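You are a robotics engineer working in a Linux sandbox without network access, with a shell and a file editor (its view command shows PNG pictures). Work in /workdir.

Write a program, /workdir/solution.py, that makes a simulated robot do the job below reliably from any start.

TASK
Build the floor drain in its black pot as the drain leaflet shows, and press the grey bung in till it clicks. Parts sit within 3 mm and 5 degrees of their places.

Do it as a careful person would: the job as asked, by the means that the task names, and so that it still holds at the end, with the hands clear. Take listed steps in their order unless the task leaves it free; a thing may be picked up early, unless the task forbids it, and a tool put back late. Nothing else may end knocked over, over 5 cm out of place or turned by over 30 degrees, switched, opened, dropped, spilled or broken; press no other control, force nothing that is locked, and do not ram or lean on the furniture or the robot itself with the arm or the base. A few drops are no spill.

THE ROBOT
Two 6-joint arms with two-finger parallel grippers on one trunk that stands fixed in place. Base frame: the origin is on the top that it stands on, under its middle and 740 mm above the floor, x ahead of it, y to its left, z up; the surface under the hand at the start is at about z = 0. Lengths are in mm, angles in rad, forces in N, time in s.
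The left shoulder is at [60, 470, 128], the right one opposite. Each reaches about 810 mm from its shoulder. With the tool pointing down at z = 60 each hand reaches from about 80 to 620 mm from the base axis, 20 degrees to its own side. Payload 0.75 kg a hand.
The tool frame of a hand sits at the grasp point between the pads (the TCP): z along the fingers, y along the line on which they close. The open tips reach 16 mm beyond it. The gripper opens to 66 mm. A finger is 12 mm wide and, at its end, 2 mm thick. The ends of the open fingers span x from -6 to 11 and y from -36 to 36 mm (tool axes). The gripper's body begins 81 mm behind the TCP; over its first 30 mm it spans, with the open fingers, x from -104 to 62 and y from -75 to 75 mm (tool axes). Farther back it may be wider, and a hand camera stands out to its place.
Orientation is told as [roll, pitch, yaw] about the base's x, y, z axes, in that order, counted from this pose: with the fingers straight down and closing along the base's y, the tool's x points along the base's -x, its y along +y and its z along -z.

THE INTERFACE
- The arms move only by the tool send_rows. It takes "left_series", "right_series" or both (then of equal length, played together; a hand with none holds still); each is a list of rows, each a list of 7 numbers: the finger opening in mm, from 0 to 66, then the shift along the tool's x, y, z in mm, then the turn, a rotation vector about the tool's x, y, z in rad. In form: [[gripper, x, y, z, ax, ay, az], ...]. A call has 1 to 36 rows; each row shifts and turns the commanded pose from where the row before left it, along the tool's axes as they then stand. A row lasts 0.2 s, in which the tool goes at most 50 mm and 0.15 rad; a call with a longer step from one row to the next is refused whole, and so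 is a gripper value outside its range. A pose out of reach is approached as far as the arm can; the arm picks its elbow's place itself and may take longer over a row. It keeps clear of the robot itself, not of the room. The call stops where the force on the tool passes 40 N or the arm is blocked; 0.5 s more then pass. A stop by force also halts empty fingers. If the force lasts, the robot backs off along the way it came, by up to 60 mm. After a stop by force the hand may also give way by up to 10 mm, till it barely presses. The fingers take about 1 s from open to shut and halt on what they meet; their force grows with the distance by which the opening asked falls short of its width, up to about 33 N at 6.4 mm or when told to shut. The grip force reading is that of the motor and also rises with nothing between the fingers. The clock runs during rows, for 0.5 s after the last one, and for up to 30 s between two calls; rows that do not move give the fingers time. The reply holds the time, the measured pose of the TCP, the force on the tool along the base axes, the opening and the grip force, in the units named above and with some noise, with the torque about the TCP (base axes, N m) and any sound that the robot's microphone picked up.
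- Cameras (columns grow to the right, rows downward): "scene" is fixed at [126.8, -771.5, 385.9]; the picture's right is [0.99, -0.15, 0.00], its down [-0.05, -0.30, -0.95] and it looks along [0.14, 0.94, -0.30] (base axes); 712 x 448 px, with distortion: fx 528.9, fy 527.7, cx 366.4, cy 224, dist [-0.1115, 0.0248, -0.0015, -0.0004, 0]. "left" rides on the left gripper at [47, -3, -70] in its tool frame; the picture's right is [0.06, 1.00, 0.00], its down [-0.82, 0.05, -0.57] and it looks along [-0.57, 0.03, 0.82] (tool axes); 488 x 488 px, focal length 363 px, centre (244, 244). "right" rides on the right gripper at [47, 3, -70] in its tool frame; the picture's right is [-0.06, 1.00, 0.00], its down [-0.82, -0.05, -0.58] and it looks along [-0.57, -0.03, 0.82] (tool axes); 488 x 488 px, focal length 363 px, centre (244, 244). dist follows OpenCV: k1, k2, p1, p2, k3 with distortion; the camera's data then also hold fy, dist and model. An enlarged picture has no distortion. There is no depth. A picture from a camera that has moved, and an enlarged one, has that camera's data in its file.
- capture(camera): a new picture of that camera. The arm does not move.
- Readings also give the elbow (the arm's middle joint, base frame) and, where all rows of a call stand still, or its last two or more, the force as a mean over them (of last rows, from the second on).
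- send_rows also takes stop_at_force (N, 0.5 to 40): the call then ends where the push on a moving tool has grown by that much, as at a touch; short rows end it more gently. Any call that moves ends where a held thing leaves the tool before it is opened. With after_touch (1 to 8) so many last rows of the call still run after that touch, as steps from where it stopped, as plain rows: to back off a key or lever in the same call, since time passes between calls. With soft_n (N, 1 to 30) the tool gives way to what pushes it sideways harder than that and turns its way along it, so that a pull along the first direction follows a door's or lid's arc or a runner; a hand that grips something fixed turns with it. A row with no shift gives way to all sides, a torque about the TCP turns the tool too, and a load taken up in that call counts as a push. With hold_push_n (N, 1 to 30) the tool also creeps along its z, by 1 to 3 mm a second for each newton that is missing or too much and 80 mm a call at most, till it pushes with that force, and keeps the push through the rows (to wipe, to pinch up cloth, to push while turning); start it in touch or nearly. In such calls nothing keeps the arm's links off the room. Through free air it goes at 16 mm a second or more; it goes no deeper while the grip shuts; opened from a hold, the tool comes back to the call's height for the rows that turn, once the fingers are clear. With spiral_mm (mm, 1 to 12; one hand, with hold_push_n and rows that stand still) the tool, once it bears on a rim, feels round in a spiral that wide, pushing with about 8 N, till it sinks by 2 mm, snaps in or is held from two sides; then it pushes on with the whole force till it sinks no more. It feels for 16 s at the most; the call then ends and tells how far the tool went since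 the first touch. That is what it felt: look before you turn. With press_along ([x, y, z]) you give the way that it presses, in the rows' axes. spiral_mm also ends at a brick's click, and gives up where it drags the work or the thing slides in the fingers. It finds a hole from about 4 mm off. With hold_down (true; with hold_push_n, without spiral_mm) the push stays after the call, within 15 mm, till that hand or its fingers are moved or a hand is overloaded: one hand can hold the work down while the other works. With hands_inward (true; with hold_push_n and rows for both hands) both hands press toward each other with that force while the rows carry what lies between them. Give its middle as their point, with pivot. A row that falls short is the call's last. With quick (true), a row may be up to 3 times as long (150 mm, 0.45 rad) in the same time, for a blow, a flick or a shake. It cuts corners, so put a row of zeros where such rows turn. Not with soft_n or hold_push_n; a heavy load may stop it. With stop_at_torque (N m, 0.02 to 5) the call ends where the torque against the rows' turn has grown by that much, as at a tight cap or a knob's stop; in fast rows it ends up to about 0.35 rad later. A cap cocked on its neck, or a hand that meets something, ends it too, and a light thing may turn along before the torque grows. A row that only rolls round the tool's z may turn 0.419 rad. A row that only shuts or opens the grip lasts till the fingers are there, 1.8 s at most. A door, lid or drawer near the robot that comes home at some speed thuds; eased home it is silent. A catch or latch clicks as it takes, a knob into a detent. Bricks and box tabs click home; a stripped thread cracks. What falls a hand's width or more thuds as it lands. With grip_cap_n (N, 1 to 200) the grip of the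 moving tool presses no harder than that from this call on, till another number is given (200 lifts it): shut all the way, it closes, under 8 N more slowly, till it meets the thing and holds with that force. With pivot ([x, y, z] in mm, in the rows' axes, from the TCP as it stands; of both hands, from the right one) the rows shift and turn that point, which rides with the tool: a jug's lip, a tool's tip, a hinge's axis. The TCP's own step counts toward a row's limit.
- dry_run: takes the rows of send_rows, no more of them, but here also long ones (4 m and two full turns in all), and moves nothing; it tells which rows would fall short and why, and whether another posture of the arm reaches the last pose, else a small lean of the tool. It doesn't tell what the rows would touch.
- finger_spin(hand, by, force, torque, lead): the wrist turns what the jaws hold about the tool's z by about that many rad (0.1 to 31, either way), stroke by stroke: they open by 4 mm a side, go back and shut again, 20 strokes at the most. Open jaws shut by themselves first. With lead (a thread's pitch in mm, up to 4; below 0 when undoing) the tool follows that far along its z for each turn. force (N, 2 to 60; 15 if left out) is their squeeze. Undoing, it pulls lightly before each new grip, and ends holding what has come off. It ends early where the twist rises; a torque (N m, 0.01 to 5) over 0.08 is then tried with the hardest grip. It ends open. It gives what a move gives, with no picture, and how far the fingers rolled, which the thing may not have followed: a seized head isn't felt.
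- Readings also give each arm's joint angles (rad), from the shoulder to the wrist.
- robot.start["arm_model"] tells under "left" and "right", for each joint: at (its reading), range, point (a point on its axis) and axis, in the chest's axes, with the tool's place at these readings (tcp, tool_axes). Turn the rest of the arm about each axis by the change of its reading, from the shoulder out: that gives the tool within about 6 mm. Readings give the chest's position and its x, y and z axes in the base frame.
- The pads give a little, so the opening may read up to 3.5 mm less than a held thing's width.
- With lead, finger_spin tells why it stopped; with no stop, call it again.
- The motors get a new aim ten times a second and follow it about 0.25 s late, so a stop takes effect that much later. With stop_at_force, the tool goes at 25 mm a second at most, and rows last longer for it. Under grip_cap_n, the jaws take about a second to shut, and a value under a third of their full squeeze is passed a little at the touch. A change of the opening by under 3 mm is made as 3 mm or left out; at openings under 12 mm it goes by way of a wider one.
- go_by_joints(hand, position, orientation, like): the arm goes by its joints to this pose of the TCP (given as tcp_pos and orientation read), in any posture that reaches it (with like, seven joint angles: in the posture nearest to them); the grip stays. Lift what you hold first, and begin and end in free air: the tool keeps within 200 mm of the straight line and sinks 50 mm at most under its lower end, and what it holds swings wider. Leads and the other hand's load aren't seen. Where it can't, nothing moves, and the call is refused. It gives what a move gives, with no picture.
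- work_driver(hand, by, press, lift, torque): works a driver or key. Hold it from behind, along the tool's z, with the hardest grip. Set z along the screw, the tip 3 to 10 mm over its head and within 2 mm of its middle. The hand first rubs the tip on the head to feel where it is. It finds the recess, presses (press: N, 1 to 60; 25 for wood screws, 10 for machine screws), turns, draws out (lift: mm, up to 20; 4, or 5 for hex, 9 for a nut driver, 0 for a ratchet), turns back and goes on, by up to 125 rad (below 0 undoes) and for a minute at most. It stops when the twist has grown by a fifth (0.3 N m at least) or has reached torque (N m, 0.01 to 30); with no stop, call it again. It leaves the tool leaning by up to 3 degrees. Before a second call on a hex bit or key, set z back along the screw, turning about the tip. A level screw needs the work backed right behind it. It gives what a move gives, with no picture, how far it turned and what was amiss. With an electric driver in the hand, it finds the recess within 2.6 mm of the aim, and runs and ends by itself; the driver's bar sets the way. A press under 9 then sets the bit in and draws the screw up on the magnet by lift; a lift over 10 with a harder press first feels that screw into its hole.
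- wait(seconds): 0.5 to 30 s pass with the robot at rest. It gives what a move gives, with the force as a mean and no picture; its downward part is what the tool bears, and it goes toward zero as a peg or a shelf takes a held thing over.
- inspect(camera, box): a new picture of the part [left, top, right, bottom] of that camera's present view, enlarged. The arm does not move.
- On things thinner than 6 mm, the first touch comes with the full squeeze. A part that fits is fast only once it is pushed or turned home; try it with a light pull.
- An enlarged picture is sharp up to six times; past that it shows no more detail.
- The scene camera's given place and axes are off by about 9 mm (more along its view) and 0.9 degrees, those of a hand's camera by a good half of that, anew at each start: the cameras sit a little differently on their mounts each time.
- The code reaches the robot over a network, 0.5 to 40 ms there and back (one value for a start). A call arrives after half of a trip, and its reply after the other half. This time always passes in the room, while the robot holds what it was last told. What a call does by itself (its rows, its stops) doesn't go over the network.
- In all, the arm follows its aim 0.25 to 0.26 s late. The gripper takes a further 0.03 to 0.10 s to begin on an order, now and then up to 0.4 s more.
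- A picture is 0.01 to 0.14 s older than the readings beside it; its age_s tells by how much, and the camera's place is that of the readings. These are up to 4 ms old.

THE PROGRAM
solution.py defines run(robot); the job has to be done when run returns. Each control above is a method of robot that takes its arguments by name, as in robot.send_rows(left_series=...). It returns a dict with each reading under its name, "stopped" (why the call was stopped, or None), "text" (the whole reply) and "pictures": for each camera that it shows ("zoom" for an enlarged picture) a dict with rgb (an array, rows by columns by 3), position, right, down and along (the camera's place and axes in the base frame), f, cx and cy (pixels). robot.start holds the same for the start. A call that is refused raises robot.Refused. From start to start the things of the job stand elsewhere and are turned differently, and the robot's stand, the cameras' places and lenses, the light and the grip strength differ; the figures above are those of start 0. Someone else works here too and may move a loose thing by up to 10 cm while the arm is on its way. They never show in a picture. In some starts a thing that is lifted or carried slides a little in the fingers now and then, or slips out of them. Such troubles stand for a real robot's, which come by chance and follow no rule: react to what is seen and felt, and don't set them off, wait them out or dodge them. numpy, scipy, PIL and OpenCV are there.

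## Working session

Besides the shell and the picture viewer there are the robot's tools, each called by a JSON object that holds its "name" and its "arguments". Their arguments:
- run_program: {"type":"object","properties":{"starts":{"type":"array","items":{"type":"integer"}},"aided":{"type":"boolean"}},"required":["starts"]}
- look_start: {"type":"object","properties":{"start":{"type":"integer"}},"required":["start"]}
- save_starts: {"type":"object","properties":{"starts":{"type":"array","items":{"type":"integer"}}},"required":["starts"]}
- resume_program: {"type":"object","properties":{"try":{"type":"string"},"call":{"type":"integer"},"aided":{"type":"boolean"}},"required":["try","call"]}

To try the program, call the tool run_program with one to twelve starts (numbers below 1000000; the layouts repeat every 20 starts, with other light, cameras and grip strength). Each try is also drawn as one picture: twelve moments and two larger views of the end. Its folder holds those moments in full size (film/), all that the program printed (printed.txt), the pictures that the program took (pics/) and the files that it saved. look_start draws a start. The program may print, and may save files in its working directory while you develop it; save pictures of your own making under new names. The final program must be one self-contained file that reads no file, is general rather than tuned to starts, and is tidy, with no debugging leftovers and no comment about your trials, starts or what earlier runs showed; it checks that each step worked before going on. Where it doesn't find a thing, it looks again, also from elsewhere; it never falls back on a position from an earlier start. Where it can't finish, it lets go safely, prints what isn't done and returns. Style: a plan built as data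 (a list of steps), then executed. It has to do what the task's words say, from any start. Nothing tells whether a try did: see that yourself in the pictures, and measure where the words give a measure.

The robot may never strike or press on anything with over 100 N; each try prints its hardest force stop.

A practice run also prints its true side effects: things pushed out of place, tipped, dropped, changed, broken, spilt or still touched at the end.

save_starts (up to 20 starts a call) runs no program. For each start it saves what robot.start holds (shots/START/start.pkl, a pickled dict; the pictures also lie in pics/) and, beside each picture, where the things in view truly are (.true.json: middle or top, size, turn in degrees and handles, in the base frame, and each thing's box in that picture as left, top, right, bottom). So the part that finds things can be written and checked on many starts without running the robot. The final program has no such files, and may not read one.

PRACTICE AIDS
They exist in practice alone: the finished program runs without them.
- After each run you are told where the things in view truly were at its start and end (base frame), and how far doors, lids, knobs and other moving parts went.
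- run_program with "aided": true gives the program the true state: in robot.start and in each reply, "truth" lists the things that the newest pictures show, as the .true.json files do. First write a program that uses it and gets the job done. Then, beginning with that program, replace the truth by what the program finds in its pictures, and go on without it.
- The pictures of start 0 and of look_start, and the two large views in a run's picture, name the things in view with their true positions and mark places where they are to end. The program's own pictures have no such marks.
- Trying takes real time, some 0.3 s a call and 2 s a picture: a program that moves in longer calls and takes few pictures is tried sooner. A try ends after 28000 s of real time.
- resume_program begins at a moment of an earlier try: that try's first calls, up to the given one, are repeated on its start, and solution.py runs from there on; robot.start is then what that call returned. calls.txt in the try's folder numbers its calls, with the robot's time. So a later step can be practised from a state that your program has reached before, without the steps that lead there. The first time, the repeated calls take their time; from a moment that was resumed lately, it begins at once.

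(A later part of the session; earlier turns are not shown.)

```bash
cd /workdir && cat src/a_geometry.py src/b_vision.py
```

```text
"""Builds the floor drain in its pot, part by part, under the eyes of the hand cameras.

Every part has an edge model. Fitting it to a picture gives the part's pose, and the same
fits calibrate the arm. Lengths are in mm, angles in rad, poses are 4 x 4 matrices.
"""
from contextlib import suppress
from dataclasses import dataclass, field

import cv2
import numpy as np
from scipy.optimize import least_squares
from scipy.spatial.transform import Rotation

# ---------------------------------------------------------------- poses

UP = np.array([0.0, 0.0, 1.0])
DOWN = np.diag([-1.0, 1.0, -1.0])  # the tool's axes at orientation [0, 0, 0]


def pose(position=(0, 0, 0), axes=None):
    out = np.eye(4)
    out[:3, 3] = position
    if axes is not None:
        out[:3, :3] = axes
    return out


def turn(vector):
    return cv2.Rodrigues(np.array(vector, float))[0]


def turn_of(axes):
    return Rotation.from_matrix(axes[:3, :3]).as_rotvec()


def spin(angle):
    return pose(axes=turn(UP * angle))


def inverse(a):
    return pose(-a[:3, :3].T @ a[:3, 3], a[:3, :3].T)


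def apply(a, points):
    return points @ a[:3, :3].T + a[:3, 3]


def shifted(a, shift):
    return pose(a[:3, 3] + shift, a[:3, :3])


def nudged(a, twist):
    """The pose shifted, and turned about its own origin, along the outer axes."""
    return pose(a[:3, 3] + twist[:3], turn(twist[3:]) @ a[:3, :3])


def gap(a, b):
    """The twist that nudges a into b."""
    return np.r_[b[:3, 3] - a[:3, 3], turn_of(b[:3, :3] @ a[:3, :3].T)]


def length(vector):
    return float(np.linalg.norm(vector))


def unit(vector):
    return vector / (np.linalg.norm(vector, axis=-1, keepdims=True) + 1e-12)


def wrap(angle, period=2 * np.pi):
    return (angle + period / 2) % period - period / 2


def heading(a):
    return float(np.arctan2(a[1, 0], a[0, 0]))


def tilt(a):
    return float(np.arccos(np.clip(a[2, 2], -1, 1)))


def upright(a):
    return pose(a[:3, 3], turn(UP * heading(a)))


def levelled(a):
    """The pose without its tilt, if that is as small as the error of a fit."""
    return a if tilt(a) > 0.06 else upright(a)


# ---------------------------------------------------------------- edge models

def ring(radius, z, centre=(0, 0)):
    count = int(np.clip(2.2 * radius + 20, 0, 130)) if radius > 5 else 12
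    a = (np.arange(count) + 0.5) * 2 * np.pi / count
    points = np.c_[centre[0] + radius * np.cos(a), centre[1] + radius * np.sin(a), np.full(count, z)]
    return points, np.c_[-np.sin(a), np.cos(a), 0 * a]


def line(a, b, spacing=3.0):
    a, b = np.array(a, float), np.array(b, float)
    count = max(3, int(length(b - a) / spacing))
    share = (np.arange(count)[:, None] + 0.5) / count
    return a + share * (b - a), np.tile(unit(b - a), (count, 1))


def join(curves):
    return np.vstack([c[0] for c in curves]), np.vstack([c[1] for c in curves])


def square(half, z):
    corners = [(half, half, z), (-half, half, z), (-half, -half, z), (half, -half, z)]
    return join([line(corners[i - 1], corners[i]) for i in range(4)])


@dataclass
class Solid:
    """An upright tube; its bore and its outside are each round or square."""
    bore: float
    outside: float
    bottom: float
    top: float
    square_bore: bool = False
    square_outside: bool = False
    centre: tuple = (0.0, 0.0)

    def hides(self, points, eye, skin=0.35):
        rays = eye - points
        rays[np.abs(rays) < 1e-9] = 1e-9
        flat, start = rays[:, :2], points[:, :2] - self.centre
        a, b = ((z - points[:, 2]) / rays[:, 2] for z in (self.bottom + skin, self.top - skin))
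        enter, leave = np.maximum(np.minimum(a, b), 0), np.minimum(np.maximum(a, b), 1)
        reach = self.outside - skin
        if self.square_outside:
            a, b = (-reach - start) / flat, (reach - start) / flat
            enter = np.maximum(enter, np.minimum(a, b).max(1))
            leave = np.minimum(leave, np.maximum(a, b).min(1))
        else:
            aa, bb = (flat * flat).sum(1), (flat * start).sum(1)
            root = np.sqrt(np.maximum(bb * bb - aa * ((start * start).sum(1) - reach ** 2), 0))
            enter, leave = np.maximum(enter, (-bb - root) / aa), np.minimum(leave, (root - bb) / aa)
        norm = np.inf if self.square_bore else 2
        widest = np.maximum(*(np.linalg.norm(start + t[:, None] * flat, norm, axis=1) for t in (enter, leave)))
        return (leave > enter) & ((widest > self.bore + skin) | (self.bore == 0))


@dataclass
class Shape:
    """A part's edges and solids, with z up from the middle of its foot."""
    curves: list
    solids: list
    barrels: list = field(default_factory=list)  # (start, end, radius): their outlines count as edges
    period: float = 0.0  # the turn about z after which it looks the same; 0 if round
    gamma: float = 0.7  # the tone curve in which its edges show best: low for dark parts

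    def __post_init__(self):
        self.points, self.tangents = join(self.curves)
        self.radius = max(s.outside for s in self.solids)
        self.height = max(s.top for s in self.solids)

    def hides(self, points, eye):
        return np.any([s.hides(points, eye) for s in self.solids], axis=0)

    def tipped(self, angle, count):
        """Poses that tip it about its middle, toward `count` sides."""
        middle = pose(UP * self.height / 2)
        return [middle @ pose(axes=turn((angle * np.cos(a), angle * np.sin(a), 0))) @ inverse(middle)
                for a in np.arange(count) * 2 * np.pi / count]

    def edges_from(self, eye):
        curves = [(self.points, self.tangents)]
        for start, end, radius in self.barrels:
            start, end = np.array(start, float), np.array(end, float)
            axis = unit(end - start)
            out = (eye - start) - axis * (axis @ (eye - start))
            if length(out) > 1.05 * radius:
                cos = radius / length(out)
                for side in (-1, 1):
                    rim = radius * (cos * unit(out) + side * np.sqrt(1 - cos ** 2) * np.cross(axis, unit(out)))
                    curves.append(line(start + rim, end + rim, 2.0))
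        points, tangents = join(curves)
        seen = ~self.hides(points, eye)
        return points[seen], tangents[seen]


def barrel(radius, bottom, top):
    return (0, 0, bottom), (0, 0, top), radius


def outlet_end():
    a = np.linspace(-1.2, 1.2, 21)
    return np.c_[92 + 0 * a, 19 * np.sin(a), 25 + 19 * np.cos(a)], np.c_[0 * a, np.cos(a), -np.sin(a)]


CORNERS = [(1, 1), (1, -1), (-1, 1), (-1, -1)]
GRATE_HOLES = [ring(size, 4, (radius * np.cos(a), radius * np.sin(a)))
               for size, radius, count in ((4.2, 33, 16), (4.5, 47, 20))
               for a in np.arange(count) * 2 * np.pi / count]

SHAPES = {
    "pot": Shape(
        [ring(54, 0), ring(54, 44), ring(49, 44), ring(49, 58), ring(47.5, 60), ring(43.9, 60),
         ring(43.9, 5), ring(28.5, 8), ring(25.7, 8), outlet_end()],
        [Solid(43.9, 54, 0, 44), Solid(43.9, 49, 0, 58), Solid(43.9, 47.5, 0, 60), Solid(0, 54, 0, 5)],
        [barrel(54, 0, 44), ((54, 0, 25), (92, 0, 25), 19)], 2 * np.pi),
    "cup": Shape(
        [ring(24, 0), ring(24, 45), ring(21.4, 45), ring(21.4, 3.3)],
        [Solid(21.4, 24, 0, 45), Solid(0, 24, 0, 3.3)], [barrel(24, 0, 45)], gamma=1.6),
    "collar": Shape(
        [ring(53.5, 0), ring(53.5, 16), ring(50.9, 16), ring(49.4, 14.5), ring(49.4, 1.5)],
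        [Solid(49.4, 53.5, 1.5, 14.5), Solid(50.9, 53.5, 0, 16)], [barrel(53.5, 0, 16)]),
    "frame": Shape(
        [square(62, 14.4), square(62, 36), square(59.1, 36), square(59.1, 18.4), ring(35.9, 18.4),
         ring(35.9, 14.4), ring(57.5, 0)]
        + [line((47.3 * a, 47.3 * b, 31.8), end) for a, b in CORNERS
           for end in ((47.3 * a, 59 * b, 31.8), (59 * a, 47.3 * b, 31.8))],
        [Solid(59.1, 62, 14.4, 36, True, True), Solid(35.9, 62, 14.4, 18.4, False, True), Solid(54, 57.5, 0, 15)]
        + [Solid(0, 6, 18, 31.8, True, True, (53.3 * a, 53.3 * b)) for a, b in CORNERS],
        period=np.pi / 2, gamma=1.3),
    "tube": Shape(
        [ring(17, 0), ring(42, 46), ring(42, 49), ring(27.5, 49), ring(27.5, 59), ring(25, 59), ring(24, 57.9),
         ring(24, 39), ring(14, 39)],
        [Solid(14, 17, 0, 39), Solid(24, 42, 46, 49), Solid(24, 27.5, 39, 57.9), Solid(25, 27.5, 39, 59),
         Solid(24, 35, 40, 47), Solid(14, 27.5, 36, 39)], [barrel(17, 0, 36)], gamma=1.3),
    "basket": Shape(
        [ring(23.5, 0.8), ring(23.5, 14), ring(21, 14), ring(21, 3), ring(4.5, 17), ring(4.5, 3)],
        [Solid(21, 23.5, 0, 14), Solid(0, 23.5, 0, 3), Solid(0, 4.5, 0, 17)],
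        [barrel(23.5, 1, 14), barrel(4.5, 3, 17)], gamma=1.0),
    "grate": Shape(
        [square(58.5, 0), square(58.5, 4), ring(24, 4), ring(24, 16), ring(20.4, 16), ring(19.4, 15),
         ring(19.4, 0)] + GRATE_HOLES,
        [Solid(19.4, 58.5, 0, 4, False, True), Solid(19.4, 24, 0, 15), Solid(20.4, 24, 0, 16)],
        period=np.pi / 2, gamma=2.0),
    "bung": Shape(
        [ring(19, 2), ring(23.8, 10), ring(23.8, 12), ring(22.8, 13), ring(8, 13), ring(8, 28.5), ring(6.5, 30)],
        [Solid(0, 19, 0, 10), Solid(0, 23.8, 10, 12), Solid(0, 22.8, 10, 13), Solid(0, 8, 0, 28.5),
         Solid(0, 6.5, 0, 30)],
        [barrel(8, 13, 28.5)]),
}

POT_OUTLET = Shape([outlet_end()], SHAPES["pot"].solids, SHAPES["pot"].barrels[1:])

# ---------------------------------------------------------------- fitting models to pictures

class Tones:
    """A picture under one tone curve, with the direction and strength of its edges."""

    def __init__(self, rgb, gamma):
        self.smooth = cv2.GaussianBlur(255 * (rgb.astype(np.float32) / 255) ** gamma, (0, 0), 0.7)
        smoother = cv2.GaussianBlur(self.smooth, (0, 0), 0.6)
        dx, dy = (cv2.Sobel(smoother, -1, *order, scale=0.125) for order in ((1, 0), (0, 1)))
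        self.lean = np.dstack([(dx * dx - dy * dy).sum(2), 2 * (dx * dy).sum(2)])
        self.strength = np.sqrt(np.linalg.norm(self.lean, axis=2))
        self.noise = max(float(np.median(self.strength)), 0.4)

    def ridges(self):
        """Thin edges as doubled-angle vectors."""
        angle = 0.5 * np.arctan2(self.lean[..., 1], self.lean[..., 0])
        x, y = np.meshgrid(*(np.arange(n, dtype=np.float32) for n in angle.shape[::-1]))
        weight = np.clip(self.strength / self.noise / 3 - 0.5, 0, 1)
        for side in (-1, 1):
            weight *= self.strength >= cv2.remap(self.strength, x + side * np.cos(angle), y + side * np.sin(angle),
                                                 cv2.INTER_LINEAR)
        return (unit(self.lean) * weight[..., None]).astype(np.float32)

    def nearest_edges(self, pixels, normals, window):
        """For each point the offset to an edge along its normal, and that edge's weight."""
        steps = np.arange(-window - 1, window + 1.01, 0.5)
        along = np.c_[-normals[:, 1], normals[:, 0]]
        profile = 0
        for side in (-2, -1, 0, 1, 2):
            spots = (pixels + side * along)[:, None] + steps[:, None] * normals[:, None]
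            spots = spots.astype(np.float32)
            profile = profile + cv2.remap(self.smooth, spots[..., 0], spots[..., 1], cv2.INTER_LINEAR,
                                          borderMode=cv2.BORDER_REPLICATE) / 5
        slope = np.linalg.norm(profile[:, 2:] - profile[:, :-2], axis=2)
        left, mid, right, steps = slope[:, :-2], slope[:, 1:-1], slope[:, 2:], steps[2:-2]
        peaks = (mid >= right) & (mid > left) & (mid > 2.2 * self.noise)
        worth = peaks * np.minimum(mid, 16 * self.noise) * np.exp(-(steps / window) ** 2)
        best = np.arange(len(pixels)), worth.argmax(1)
        left, mid, right = left[best], mid[best], right[best]
        between = np.clip(0.25 * (left - right) / np.minimum(left - 2 * mid + right, -1e-6), -0.5, 0.5)
        return steps[best[1]] + between, (worth[best] > 0) * np.minimum(mid / (9 * self.noise), 1)


class View:
    """One picture without distortion. Poses that are fitted to it are in the camera's frame."""

    def __init__(self, picture):
        self.rgb = picture["rgb"]
        self.focal = picture["f"]
        self.middle = np.array([picture["cx"], picture["cy"]]) - 0.5
        self.size = np.array(self.rgb.shape[1::-1])
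        self.free = np.ones(self.rgb.shape[:2], np.uint8)  # 0 where the fingers are
        self.tones = {}
        self.ridges = self.toned(Shape.gamma).ridges()
        self.fields = {}
        self.angles = self.camera = None  # the arm's joints and the camera's pose, set by the arm

    def toned(self, gamma):
        if gamma not in self.tones:
            self.tones[gamma] = Tones(self.rgb, gamma)
        return self.tones[gamma]

    def project(self, points):
        return points[..., :2] / np.maximum(points[..., 2:], 1.0) * self.focal + self.middle

    def block(self, corners):
        """Leaves out what a convex body in front of the camera covers."""
        hull = cv2.convexHull(np.round(self.project(corners)).astype(np.int32))
        cv2.fillConvexPoly(self.free, hull, 0)
        cv2.polylines(self.free, [hull], True, 0, 9)
        self.fields.clear()

    def shows(self, pixels):
        inside = np.all((pixels > 2) & (pixels < self.size - 3), axis=-1)
        spots = np.clip(pixels + 0.5, 0, self.size - 1).astype(int)
        return inside & (self.free[spots[..., 1], spots[..., 0]] > 0)

    def normals(self, points, tangents):
        along = unit(self.project(points + 0.01 * tangents) - self.project(points))
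        return np.c_[along[:, 1], -along[:, 0]]

    def field(self, blur):
        """The picture's edges, spread by `blur` pixels."""
        blur = max(0.75, round(4 * blur) / 4) if blur < 2 else round(blur)
        if blur not in self.fields:
            spread = 2.5 * blur * cv2.GaussianBlur(self.ridges * self.free[..., None], (0, 0), blur)
            self.fields[blur] = spread / np.maximum(np.linalg.norm(spread, axis=2, keepdims=True), 1)
        return self.fields[blur]

    def edges(self, shape, place, cover=()):
        """The model's edge points and tangents that are in sight, in the model's frame."""
        points, tangents = shape.edges_from(inverse(place)[:3, 3])
        here = apply(place, points)
        seen = self.shows(self.project(here)) & (here[:, 2] > 20)
        for other, other_place in cover:
            back = inverse(other_place)
            seen &= ~other.hides(apply(back, here), back[:3, 3])
        return points[seen], tangents[seen]

    def sweep(self, shape, place, shifts, blur, cover=(), most=250):
        """How well the model's edges meet the picture's, for each shift of `place`."""
        points, tangents = self.edges(shape, place, cover)
        if len(points) < 15:
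            return np.zeros(len(shifts))
        pick = np.linspace(0, len(points) - 1, min(most, len(points))).astype(int)
        points = apply(place, points[pick])
        nx, ny = self.normals(points, tangents[pick] @ place[:3, :3].T).T
        wanted = np.c_[nx * nx - ny * ny, 2 * nx * ny].astype(np.float32)
        pixels = self.project((points[None] + shifts[:, None]).astype(np.float32)).astype(np.float32)
        found = cv2.remap(self.field(blur), pixels[..., 0], pixels[..., 1], cv2.INTER_LINEAR)
        return np.einsum("spk,pk->s", found, wanted) / len(points)

    def colour(self, points):
        """Brightness, warmth and greenness at these points."""
        pixels = self.project(points)
        column, row = np.round(pixels[self.shows(pixels)]).astype(int).T
        red, green, blue = np.median(self.rgb[row, column], axis=0) + 1 if len(row) else (1, 9, 1)
        return np.array([(red + green + blue) / 3, np.log(red / blue), np.log(green / np.sqrt(red * blue))])

    def refine(self, shape, place, prior, slack, cover=(), windows=(4, 3, 2.5, 2, 2)):
        """Pulls the model onto the edges. `slack` (mm, rad) is how far it may be from `prior`."""
        stiffness = np.diag(np.repeat([slack[0] ** -2.0, slack[1] ** -2.0], 3))
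        fit = Fit(place, 0.0, 0)
        for window in windows:
            points, tangents = self.edges(shape, place, cover)
            if len(points) < 15:
                return Fit(place, 0.0, 0)
            here = apply(place, points)
            pixels, normals = self.project(here), self.normals(here, tangents @ place[:3, :3].T)
            offsets, weights = self.toned(shape.gamma).nearest_edges(pixels, normals, window)
            goals = pixels + offsets[:, None] * normals
            for _ in range(3):
                here = apply(place, points)
                misses = ((goals - self.project(here)) * normals).sum(1)
                pull = np.c_[normals, -(normals * here[:, :2]).sum(1) / here[:, 2]] * self.focal / here[:, 2:]
                slopes = np.c_[pull, np.cross(here - place[:3, 3], pull)]
                trust = weights / (1 + (misses / max(0.5, window / 4)) ** 2) ** 2
                certainty = slopes.T @ (slopes * trust[:, None])
                urge = slopes.T @ (trust * misses) + stiffness @ gap(place, prior)
                place = nudged(place, np.linalg.solve(certainty + stiffness, urge))
            met = np.minimum(2 * weights, 1) * np.exp(-(misses / 0.9) ** 2)
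            fit = Fit(place, float(met.mean()), len(points))
        return fit

    def track(self, shape, guess, reach, slack, cover=(), turns=(0.0,), tilted=0.0):
        """The best fit within about `reach` mm of the guess, trying these turns and tilts up to `tilted`."""
        middle = apply(guess, UP * shape.height / 2)
        across = unit(np.cross(middle, (0, 1, 0)))
        axes = np.array([across, np.cross(unit(middle), across), unit(middle)])
        pixel = max(middle[2], 60) / self.focal
        step = max(reach / 9, 1.2 * pixel)
        grid = np.arange(-reach, reach + step / 2, step)
        deep = np.linspace(-reach, reach, max(3, len(grid) // 3) | 1)
        shifts = np.stack(np.meshgrid(grid, grid, deep), -1).reshape(-1, 3) @ axes
        starts = []
        for angle in turns:
            for tip in [np.eye(4)] + (shape.tipped(tilted, 6) + shape.tipped(tilted / 2, 4) if tilted else []):
                start = guess @ spin(angle) @ tip
                scores = self.sweep(shape, start, shifts, 0.7 * step / pixel, cover)
                starts += [(scores[i], shifted(start, shifts[i])) for i in peaks_of(scores, shifts, 2.5 * step, 2)]
        starts.sort(key=lambda s: -s[0])

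        def pulled(start, window):
            prior = nudged(guess, np.r_[0, 0, 0, guess[:3, 2] * (gap(guess, start)[3:] @ guess[:3, 2])])
            return self.refine(shape, start, prior, slack, cover, (window, 3, 2.5, 2, 2))

        wide = np.clip(1.5 * step / pixel, 3, 8)
        best = max((pulled(start, wide) for start in [s[1] for s in starts[:4]] + [guess]), key=merit)
        # Rings that lie close together can catch a fit one ring off, so shake it.
        for _ in range(3 if best.score > 0.28 else 0):
            sizes = 3 * pixel * np.array([[1], [1], [middle[2] / shape.radius]])
            hops = [shifted(best.place, way * hop) for hop in axes * sizes for way in (-1, 1)]
            hops += [best.place @ tip for tip in shape.tipped(min(slack[1], 0.07), 4) if slack[1] > 0.02]
            rival = max((pulled(hop, 4) for hop in hops), key=merit)
            if merit(rival) < merit(best) + 0.015 * best.count:
                break
            best = rival
        return best


@dataclass
class Fit:
    place: np.ndarray
    score: float  # the share of the model's edge points in sight that lie on an edge
    count: int


def merit(fit):
    """Points on an edge count for a fit and the others against it, so hiding the model doesn't pay."""
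    return (fit.score - 0.4) * fit.count if fit.count else -np.inf


def peaks_of(scores, spots, apart, most):
    scores, found = scores.copy(), []
    while len(found) < most and scores.max() > -np.inf:
        found.append(int(scores.argmax()))
        scores[np.linalg.norm(spots - spots[found[-1]], axis=1) < apart] = -np.inf
    return found
```

```bash
cd /workdir && cat src/c_arm.py src/d_plan.py
```

```text
# ---------------------------------------------------------------- the arms

JOINTS = (0, 1, 3, 4, 5, 6)  # the readings hold seven angles, of which one is a filler
MARGINS = np.array([0.1, 0.1, 0.35, 0.1, 0.08, 0.3])  # kept from the ends of each joint's range
STIFFNESS = np.array([270, 270, 380, 200, 200, 200])  # N m per rad
CAMERA_SLANT = 0.61
OPEN = 66.0


class Trouble(Exception):
    """Something has not gone as planned."""


class Chain:
    """An arm's kinematics as the robot describes them."""

    def __init__(self, model, chest):
        self.zero = np.array(model["at"])[list(JOINTS)]
        self.limits = np.array(model["range"])[list(JOINTS)]
        self.axes = unit(np.array(model["axis"])[list(JOINTS)]) @ chest[:3, :3].T
        self.points = apply(chest, np.array(model["point"])[list(JOINTS)])
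        self.tool = chest @ pose(model["tcp"], Rotation.from_matrix(np.array(model["tool_axes"]).T).as_matrix())

    def forward(self, angles):
        """The tool's pose and the twist that each joint gives it."""
        moved, axes, points = np.eye(4), [], []
        for axis, point, angle in zip(self.axes, self.points, angles - self.zero):
            axes.append(moved[:3, :3] @ axis)
            points.append(apply(moved, point))
            rotation = turn(axis * angle)
            moved = moved @ pose(point - rotation @ point, rotation)
        tool = moved @ self.tool
        return tool, np.c_[np.cross(axes, tool[:3, 3] - points), axes].T

    def solve(self, goal, angles):
        """The joint angles for the pose, and whether they reach it."""
        for _ in range(20):
            tool, slopes = self.forward(angles)
            miss = gap(tool, goal)
            if length(miss[:3]) < 0.01 and length(miss[3:]) < 5e-5:
                return angles, True
            step = np.linalg.lstsq(slopes, miss, rcond=None)[0]
            angles = angles + step / max(1, np.abs(step).max() / 0.3)
        return angles, False

    def room(self, angles):
        return float(np.min([angles - self.limits[:, 0] - MARGINS, self.limits[:, 1] - angles - MARGINS]))


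def finger_edges(opening):
    edges = (((7.2, -0.1, 16), (-0.5, -0.1, 16), 1.0), ((-2.1, 0.05, 14.3), (-21.9, 5.6, -40), 2.9),
             ((8.6, 2.1, 15.1), (13.0, 11.8, -7.2), 1.5))
    lines = [line(*((np.array([a, b]) + (0, opening / 2, 0)) * (1, side, 1)), spacing)
             for side in (-1, 1) for a, b, spacing in edges]
    return Shape(lines, [Solid(0, 33, 0, 0.1)])


FINGER = np.array([(8.4, -0.1, 16), (-1.5, -0.1, 16), (8.4, 1.7, 16), (-1.5, 1.7, 16), (-22, 5.6, -40),
                   (20.5, 6, -45), (20.5, 28.5, -45), (-22, 28.5, -40)])
KNUCKLE = np.array([(x, y, z) for x in (-30, 31) for y in (2, 60) for z in (-51, -62)])


class Arm:
    """One arm with its camera. `hand` is the true pose of the fingers, as far as it is known."""

    def __init__(self, robot, side):
        self.robot, self.side = robot, side
        start = robot.start
        self.chain = Chain(start["arm_model"][side], pose(start["chest position"], np.array(start["chest axes"]).T))
        self.shoulder = self.chain.points[1]
        self.sounds = ""
        self.read(start)
        self.aim, self.anchored = self.angles, False  # the commanded pose in joint angles; is it known exactly?
        self.bias = np.zeros(6)  # what load and wear add to each joint's lead
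        self.opening = OPEN
        self.mount = inverse(self.chain.forward(self.angles)[0]) @ camera_pose(start["pictures"][side])
        self.errors = np.zeros(12)  # joint offsets, then the twist of the camera on its mount
        self.fingers = inverse(self.mount)  # the hand's pose in the camera's frame
        self.finger_fits = []

    # ------------------------------------------------ where it is

    def read(self, reply):
        self.reply = reply
        axes = Rotation.from_euler("xyz", reply[self.side + "_orientation"]).as_matrix() @ DOWN
        joints = np.array(reply[self.side + "_joint angles"])[list(JOINTS)]
        self.angles = self.chain.solve(pose(reply[self.side + "_tcp_pos"], axes), joints)[0]
        self.width = reply[self.side + "_gripper_width"]
        self.sounds += str(reply.get("heard", ""))

    def call(self, control, **arguments):
        """Runs a control that moves the arm, and raises Trouble if it is refused, stopped or falls short."""
        try:
            self.read(control(**arguments))
            problem = self.reply["stopped"] or ("hand out of reach" in self.reply["text"] and "the arm fell short")
        except self.robot.Refused as refusal:
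            problem = f"a move was refused ({refusal})"
        if problem:
            self.aim, self.anchored = self.angles + self.dead_band(self.angles)[0], False
            raise Trouble(problem)

    def camera_at(self, angles, errors=None):
        errors = self.errors if errors is None else errors
        return self.chain.forward(angles + errors[:6])[0] @ self.mount @ nudged(np.eye(4), errors[6:])

    def hand_at(self, angles):
        return self.camera_at(angles) @ self.fingers

    @property
    def hand(self):
        return self.hand_at(self.angles)

    def solve(self, hand, near=None):
        """The joint angles that bring the hand there, and how far they keep from their limits."""
        tool = hand @ inverse(self.mount @ nudged(np.eye(4), self.errors[6:]) @ self.fingers)
        if near is None:
            swing = self.azimuth(hand[:3, 3])
            roll = wrap(heading(hand[:3, :3] @ DOWN) - swing)
            near = np.array([swing, 0.4, 1.2, 0, 1.5, roll])
            near[[0, 5]] *= np.sign(self.chain.axes[[0, 5], 2])
        angles, reached = self.chain.solve(tool, near + self.errors[:6])
        angles = angles - self.errors[:6]
        return angles, self.chain.room(angles) if reached else -1.0

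    def azimuth(self, point):
        return float(np.arctan2(point[1] - self.shoulder[1], point[0] - self.shoulder[0]))

    # ------------------------------------------------ seeing

    def look(self):
        reply = self.robot.capture(camera=self.side)
        self.sounds += str(reply.get("heard", ""))
        picture = reply["pictures"][self.side]
        view = View(picture)
        view.angles = self.chain.solve(camera_pose(picture) @ inverse(self.mount), self.angles)[0]
        if self.opening == OPEN and len(self.finger_fits) < 5:
            self.find_fingers(view)
        view.camera = self.camera_at(view.angles)
        for solid in (FINGER, KNUCKLE):
            for side in (-1, 1):
                view.block(apply(self.fingers, (solid + (0, self.width / 2, 0)) * (1, side, 1)))
        return view

    def find_fingers(self, view):
        fit = view.track(finger_edges(OPEN), inverse(self.mount), 13, (6, 0.006))
        if fit.score > 0.7:
            self.finger_fits.append(gap(inverse(self.mount), fit.place))
            self.fingers = nudged(inverse(self.mount), np.median(self.finger_fits, axis=0))

    def gaze(self, point, distance, slant, azimuth, up=0.0):
        """The hand's pose that sees the point `slant` off the vertical and `up` above the picture's middle."""
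        axes = hand_axes(azimuth, slant + up - CAMERA_SLANT)
        camera = pose(axes=axes) @ inverse(self.fingers)
        return pose(point - distance * camera[:3, :3] @ (0, -np.sin(up), np.cos(up)) - camera[:3, 3], axes)

    # ------------------------------------------------ moving

    def dead_band(self, angles):
        """Friction lets a joint rest anywhere near its aim: the middle and half width of that lead."""
        lever = abs(self.chain.forward(angles)[1][2, 1]) / 500
        return (self.bias + np.array([0, -23.5 * lever, -6.5, 0, 1.5, 0]) / 1000,
                np.array([2.8, 8 + 12 * lever, 8, 3, 5, 4]) / 1000)

    def rows(self, aims):
        poses = [self.chain.forward(aim)[0] for aim in [self.aim, *aims]]
        steps = [inverse(a) @ b for a, b in zip(poses, poses[1:])]
        return [[self.opening, *step[:3, 3].tolist(), *turn_of(step).tolist()] for step in steps]

    def send(self, aims, rest=0, **options):
        """Plays one row for each aim, then `rest` rows that stand still."""
        rows = self.rows(aims) + [[self.opening, 0, 0, 0, 0, 0, 0]] * rest
        for first in range(0, len(rows), 36):
            self.call(self.robot.send_rows, **{self.side + "_series": rows[first:first + 36]}, **options)
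        self.aim = aims[-1] if len(aims) else self.aim

    def ramp(self, aim, count, **options):
        self.send(np.linspace(self.aim, aim, count + 1)[1:], rest=1, **options)

    def anchor(self):
        """Names the commanded pose outright, since a stop leaves it only roughly known. For free air."""
        if self.anchored:
            return
        self.aim, self.anchored = self.angles + self.dead_band(self.angles)[0], True
        tool = self.chain.forward(self.aim)[0]
        self.call(self.robot.go_by_joints, hand=self.side, position=tool[:3, 3].tolist(),
                  orientation=Rotation.from_matrix(tool[:3, :3] @ DOWN).as_euler("xyz").tolist(),
                  like=self.reply[self.side + "_joint angles"])

    def path(self, first, goal, count):
        """Joint angles along a straight line from `first` to the pose, closer together near its ends."""
        start, last = self.hand_at(first), self.solve(goal)[0]
        path = [first]
        for share in np.linspace(0, 1, count + 1)[1:]:
            share -= 0.3 * np.sin(2 * np.pi * share) / (2 * np.pi)
            near = first + share * (last - first)
            spot = start[:3, 3] + share * (goal - start)[:3, 3]
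            path.append(self.solve(pose(spot, self.hand_at(near)[:3, :3]), near)[0])
        return path

    def can_follow(self, goals):
        """Asks the robot whether the arm would get through these poses, clear of the robot's own body."""
        path = [self.angles]
        for goal in goals:
            path += self.path(path[-1], goal, 6)[1:]
        rows = self.rows([angles + self.dead_band(angles)[0] for angles in path[1:]])
        try:
            return "fall short" not in self.robot.dry_run(**{self.side + "_series": rows})["text"]
        except self.robot.Refused:
            return False

    def move(self, goal, pace=25.0, learn=True, **options):
        """Goes straight to the pose, `pace` mm a row, with each joint aimed across its dead band."""
        count = max(length((goal - self.hand)[:3, 3]) / pace, np.abs(self.solve(goal)[0] - self.angles).max() / 0.07)
        path, aims = self.path(self.angles, goal, int(1.3 * count) + 2), []
        for before, angles in zip(path, path[1:]):
            middle, band = self.dead_band(angles)
            aims.append(angles + middle + band * np.clip((angles - before) / 0.001, -1, 1))
        self.send(aims, rest=1, **options)
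        if self.anchored and learn:
            driven = np.abs(path[-1] - path[-2]) > 0.002
            self.bias += np.where(driven, 0.5, 0.1) * (path[-1] - self.angles)

    def wrist_steps(self, point, shift, yaw=0.0):
        """The turns of the wrist's joints that shift `point` of the hand sideways."""
        tool, slopes = self.chain.forward(self.angles + self.errors[:6])
        slopes[:3] += np.cross(slopes[3:].T, apply(self.hand, point) - tool[:3, 3]).T
        return np.r_[0, 0, 0, np.linalg.solve(slopes[[0, 1, 5], 3:], np.r_[shift, yaw])]

    def settle(self, goal, point, sideways=0.7, upward=1.8):
        """Creeps in till `point` of the hand is where the goal has it. The wrist does the finest part."""
        for _ in range(7):
            hand = self.hand
            miss = gap(shifted(hand, hand[:3, :3] @ point), shifted(goal, goal[:3, :3] @ point))
            rough = length(miss[:2]) > 2.5 or abs(miss[2]) > upward or length(miss[3:5]) > 0.02
            if not rough and length(miss[:2]) < sideways and abs(miss[5]) < 0.005:
                break
            if rough:
                steps = self.solve(goal, self.angles)[0] - self.angles
            else:
                steps = self.wrist_steps(point, miss[:2], miss[5])
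            steps[np.abs(steps) < 0.0015] = 0
            middle, band = self.dead_band(self.angles)
            lead, edge = self.aim - self.angles, middle + 0.7 * np.sign(steps) * band
            lead = np.where((edge - lead) * steps > 0, edge, lead)
            self.send([self.angles + lead + 0.7 * steps], rest=1)

    def sink(self, depth):
        """Lowers the hand by the shoulder alone: so it hardly strays, even where it is held up."""
        middle, band = self.dead_band(self.angles)
        lever = self.chain.forward(self.angles)[1][2, 1]
        aim = self.aim.copy()
        aim[1] = self.angles[1] + middle[1] - band[1] * np.sign(lever) - depth / lever
        self.ramp(aim, 6)

    def rub(self, point, shift, radius):
        """Shifts `point` of the hand sideways and takes it once round a level circle, by the wrist."""
        band, middle = self.dead_band(self.angles)[1], self.aim + self.wrist_steps(point, shift)
        steps = [self.wrist_steps(point, radius * np.array([np.cos(a), np.sin(a)])) for a in np.arange(12) * np.pi / 5]
        leads = [band * np.clip((b - a) / 0.001, -1, 1) for a, b in zip([0 * band] + steps, steps)]
        self.send([middle + step + lead for step, lead in zip(steps, leads)] + [middle], rest=1)

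    def push(self, force):
        """Presses straight down with about this force, and with none to the sides."""
        slopes = self.chain.forward(self.angles)[1]
        self.ramp(self.angles + self.dead_band(self.angles)[0] - force * slopes[2] / 1000 / STIFFNESS, 4)

    def set_fingers(self, opening, force=200):
        self.opening = float(opening)
        self.send([], rest=4, grip_cap_n=force)


def camera_pose(picture):
    axes = np.array([picture["right"], picture["down"], picture["along"]]).T
    return pose(picture["position"], Rotation.from_matrix(axes).as_matrix())


def hand_axes(azimuth, lean=0.0):
    """Fingers down, the camera looking toward `azimuth`, the tips leaning that way by `lean`."""
    return turn(UP * azimuth) @ turn((0, -lean, 0)) @ DOWN


# ---------------------------------------------------------------- the plan

@dataclass(frozen=True)
class Step:
    """One part to fit. Heights are those of its foot, except `tips`."""
    part: str
    base: str  # the part that it is lined up with
    seat: float  # above the base's foot, when home
    entry: float  # above the seat, where it can first touch
    tips: float  # height of the fingertips on the part
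    width: float  # between the fingers
    play: float  # how much wider they open
    squeeze: float = 200
    wall: float = 0.0  # how far from its axis the pinched wall is; 0 if it is held across its axis
    release: float = 0.0  # above the seat, where the fingers can go no deeper
    snaps: bool = False

    def fills(self, opening):
        return max(self.width - 4.5, 1.0) < opening < self.width + 3


PLAN = [
    Step("cup", "pot", seat=5.0, entry=3.0, tips=33, width=48, play=8, squeeze=24),
    Step("collar", "pot", seat=44.0, entry=16.0, tips=5.5, width=4.1, play=12, wall=51.5, release=11.5),
    Step("frame", "pot", seat=45.6, entry=14.4, tips=22, width=2.9, play=12, wall=60.5),
    Step("tube", "frame", seat=-27.6, entry=6.0, tips=51.5, width=55, play=11),
    Step("basket", "tube", seat=39.0, entry=20.0, tips=7, width=9, play=10, squeeze=24),
    Step("grate", "frame", seat=31.8, entry=4.2, tips=6.5, width=48, play=12),
    Step("bung", "grate", seat=6.0, entry=10.0, tips=15, width=16, play=12, snaps=True),
]
ATTEMPTS = 7

# For each part a ring on its upper side (radius, z), and the bounds of brightness, warmth and greenness there.
COLOURS = {
    "pot": ((45.7, 60), (0, -0.3, -0.2), (135, 0.4, 0.19)),
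    "cup": ((22.7, 45), (20, -3, -0.3), (256, -0.3, 0.3)),
    "collar": ((52.2, 16), (0, -0.4, -0.3), (115, 0.45, 0.3)),
    "frame": ((45, 18.4), (35, -0.3, -0.2), (256, 0.4, 0.17)),
    "tube": ((35, 49), (105, -0.3, -0.2), (256, 0.4, 0.17)),
    "basket": ((22.2, 14), (20, 0.4, -0.4), (256, 4, 0.28)),
    "grate": ((26.5, 4), (25, -0.3, -0.2), (256, 0.4, 0.19)),
    "bung": ((16, 13), (25, -0.28, -0.2), (200, 0.3, 0.14)),
}
BOARD = 10.0  # height of the board's top
TIPS = np.array([3.3, 0.0, 16.0])  # midway between the fingertips, in the hand's frame
PARKING = (230, 380, 250)  # for the left hand; the right one mirrors these
LOOKOUTS = [(260, 20), (150, 190), (380, 200), (230, 340), (130, 50), (400, 70), (400, 340), (90, 300)]
# Views of the pot that calibrate an arm: distance, slant, and turn from the line to the shoulder.
STATIONS = [(260, 0.6, 0), (260, 0.7, -0.5), (210, 0.6, -0.9), (200, 0.85, -0.3), (210, 0.45, 0), (200, 0.85, 0.4),
            (210, 0.6, 0.9)]
SWINGS = (0, 0.5, -0.5, 1.0, -1.0)  # turns of a view, tried in this order till the arm gets there
BIG = ["frame", "grate", "tube"]  # looked for first, since their rings could pass for smaller parts
TILTS = {"cup": 0.38, "collar": 0.18}  # how far these may lean where they lie over the board's edge
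TRUNK = join([ring(50, z) for z in (60, 150, 300, 450)])[0]
BODY = np.array([(x, y, -81) for x in (-104, -50, 0, 62) for y in (-75, 0, 75)]
                + [(x, y, -58) for x in (35, 80) for y in (-25, 25)])  # the gripper's body and its camera
```

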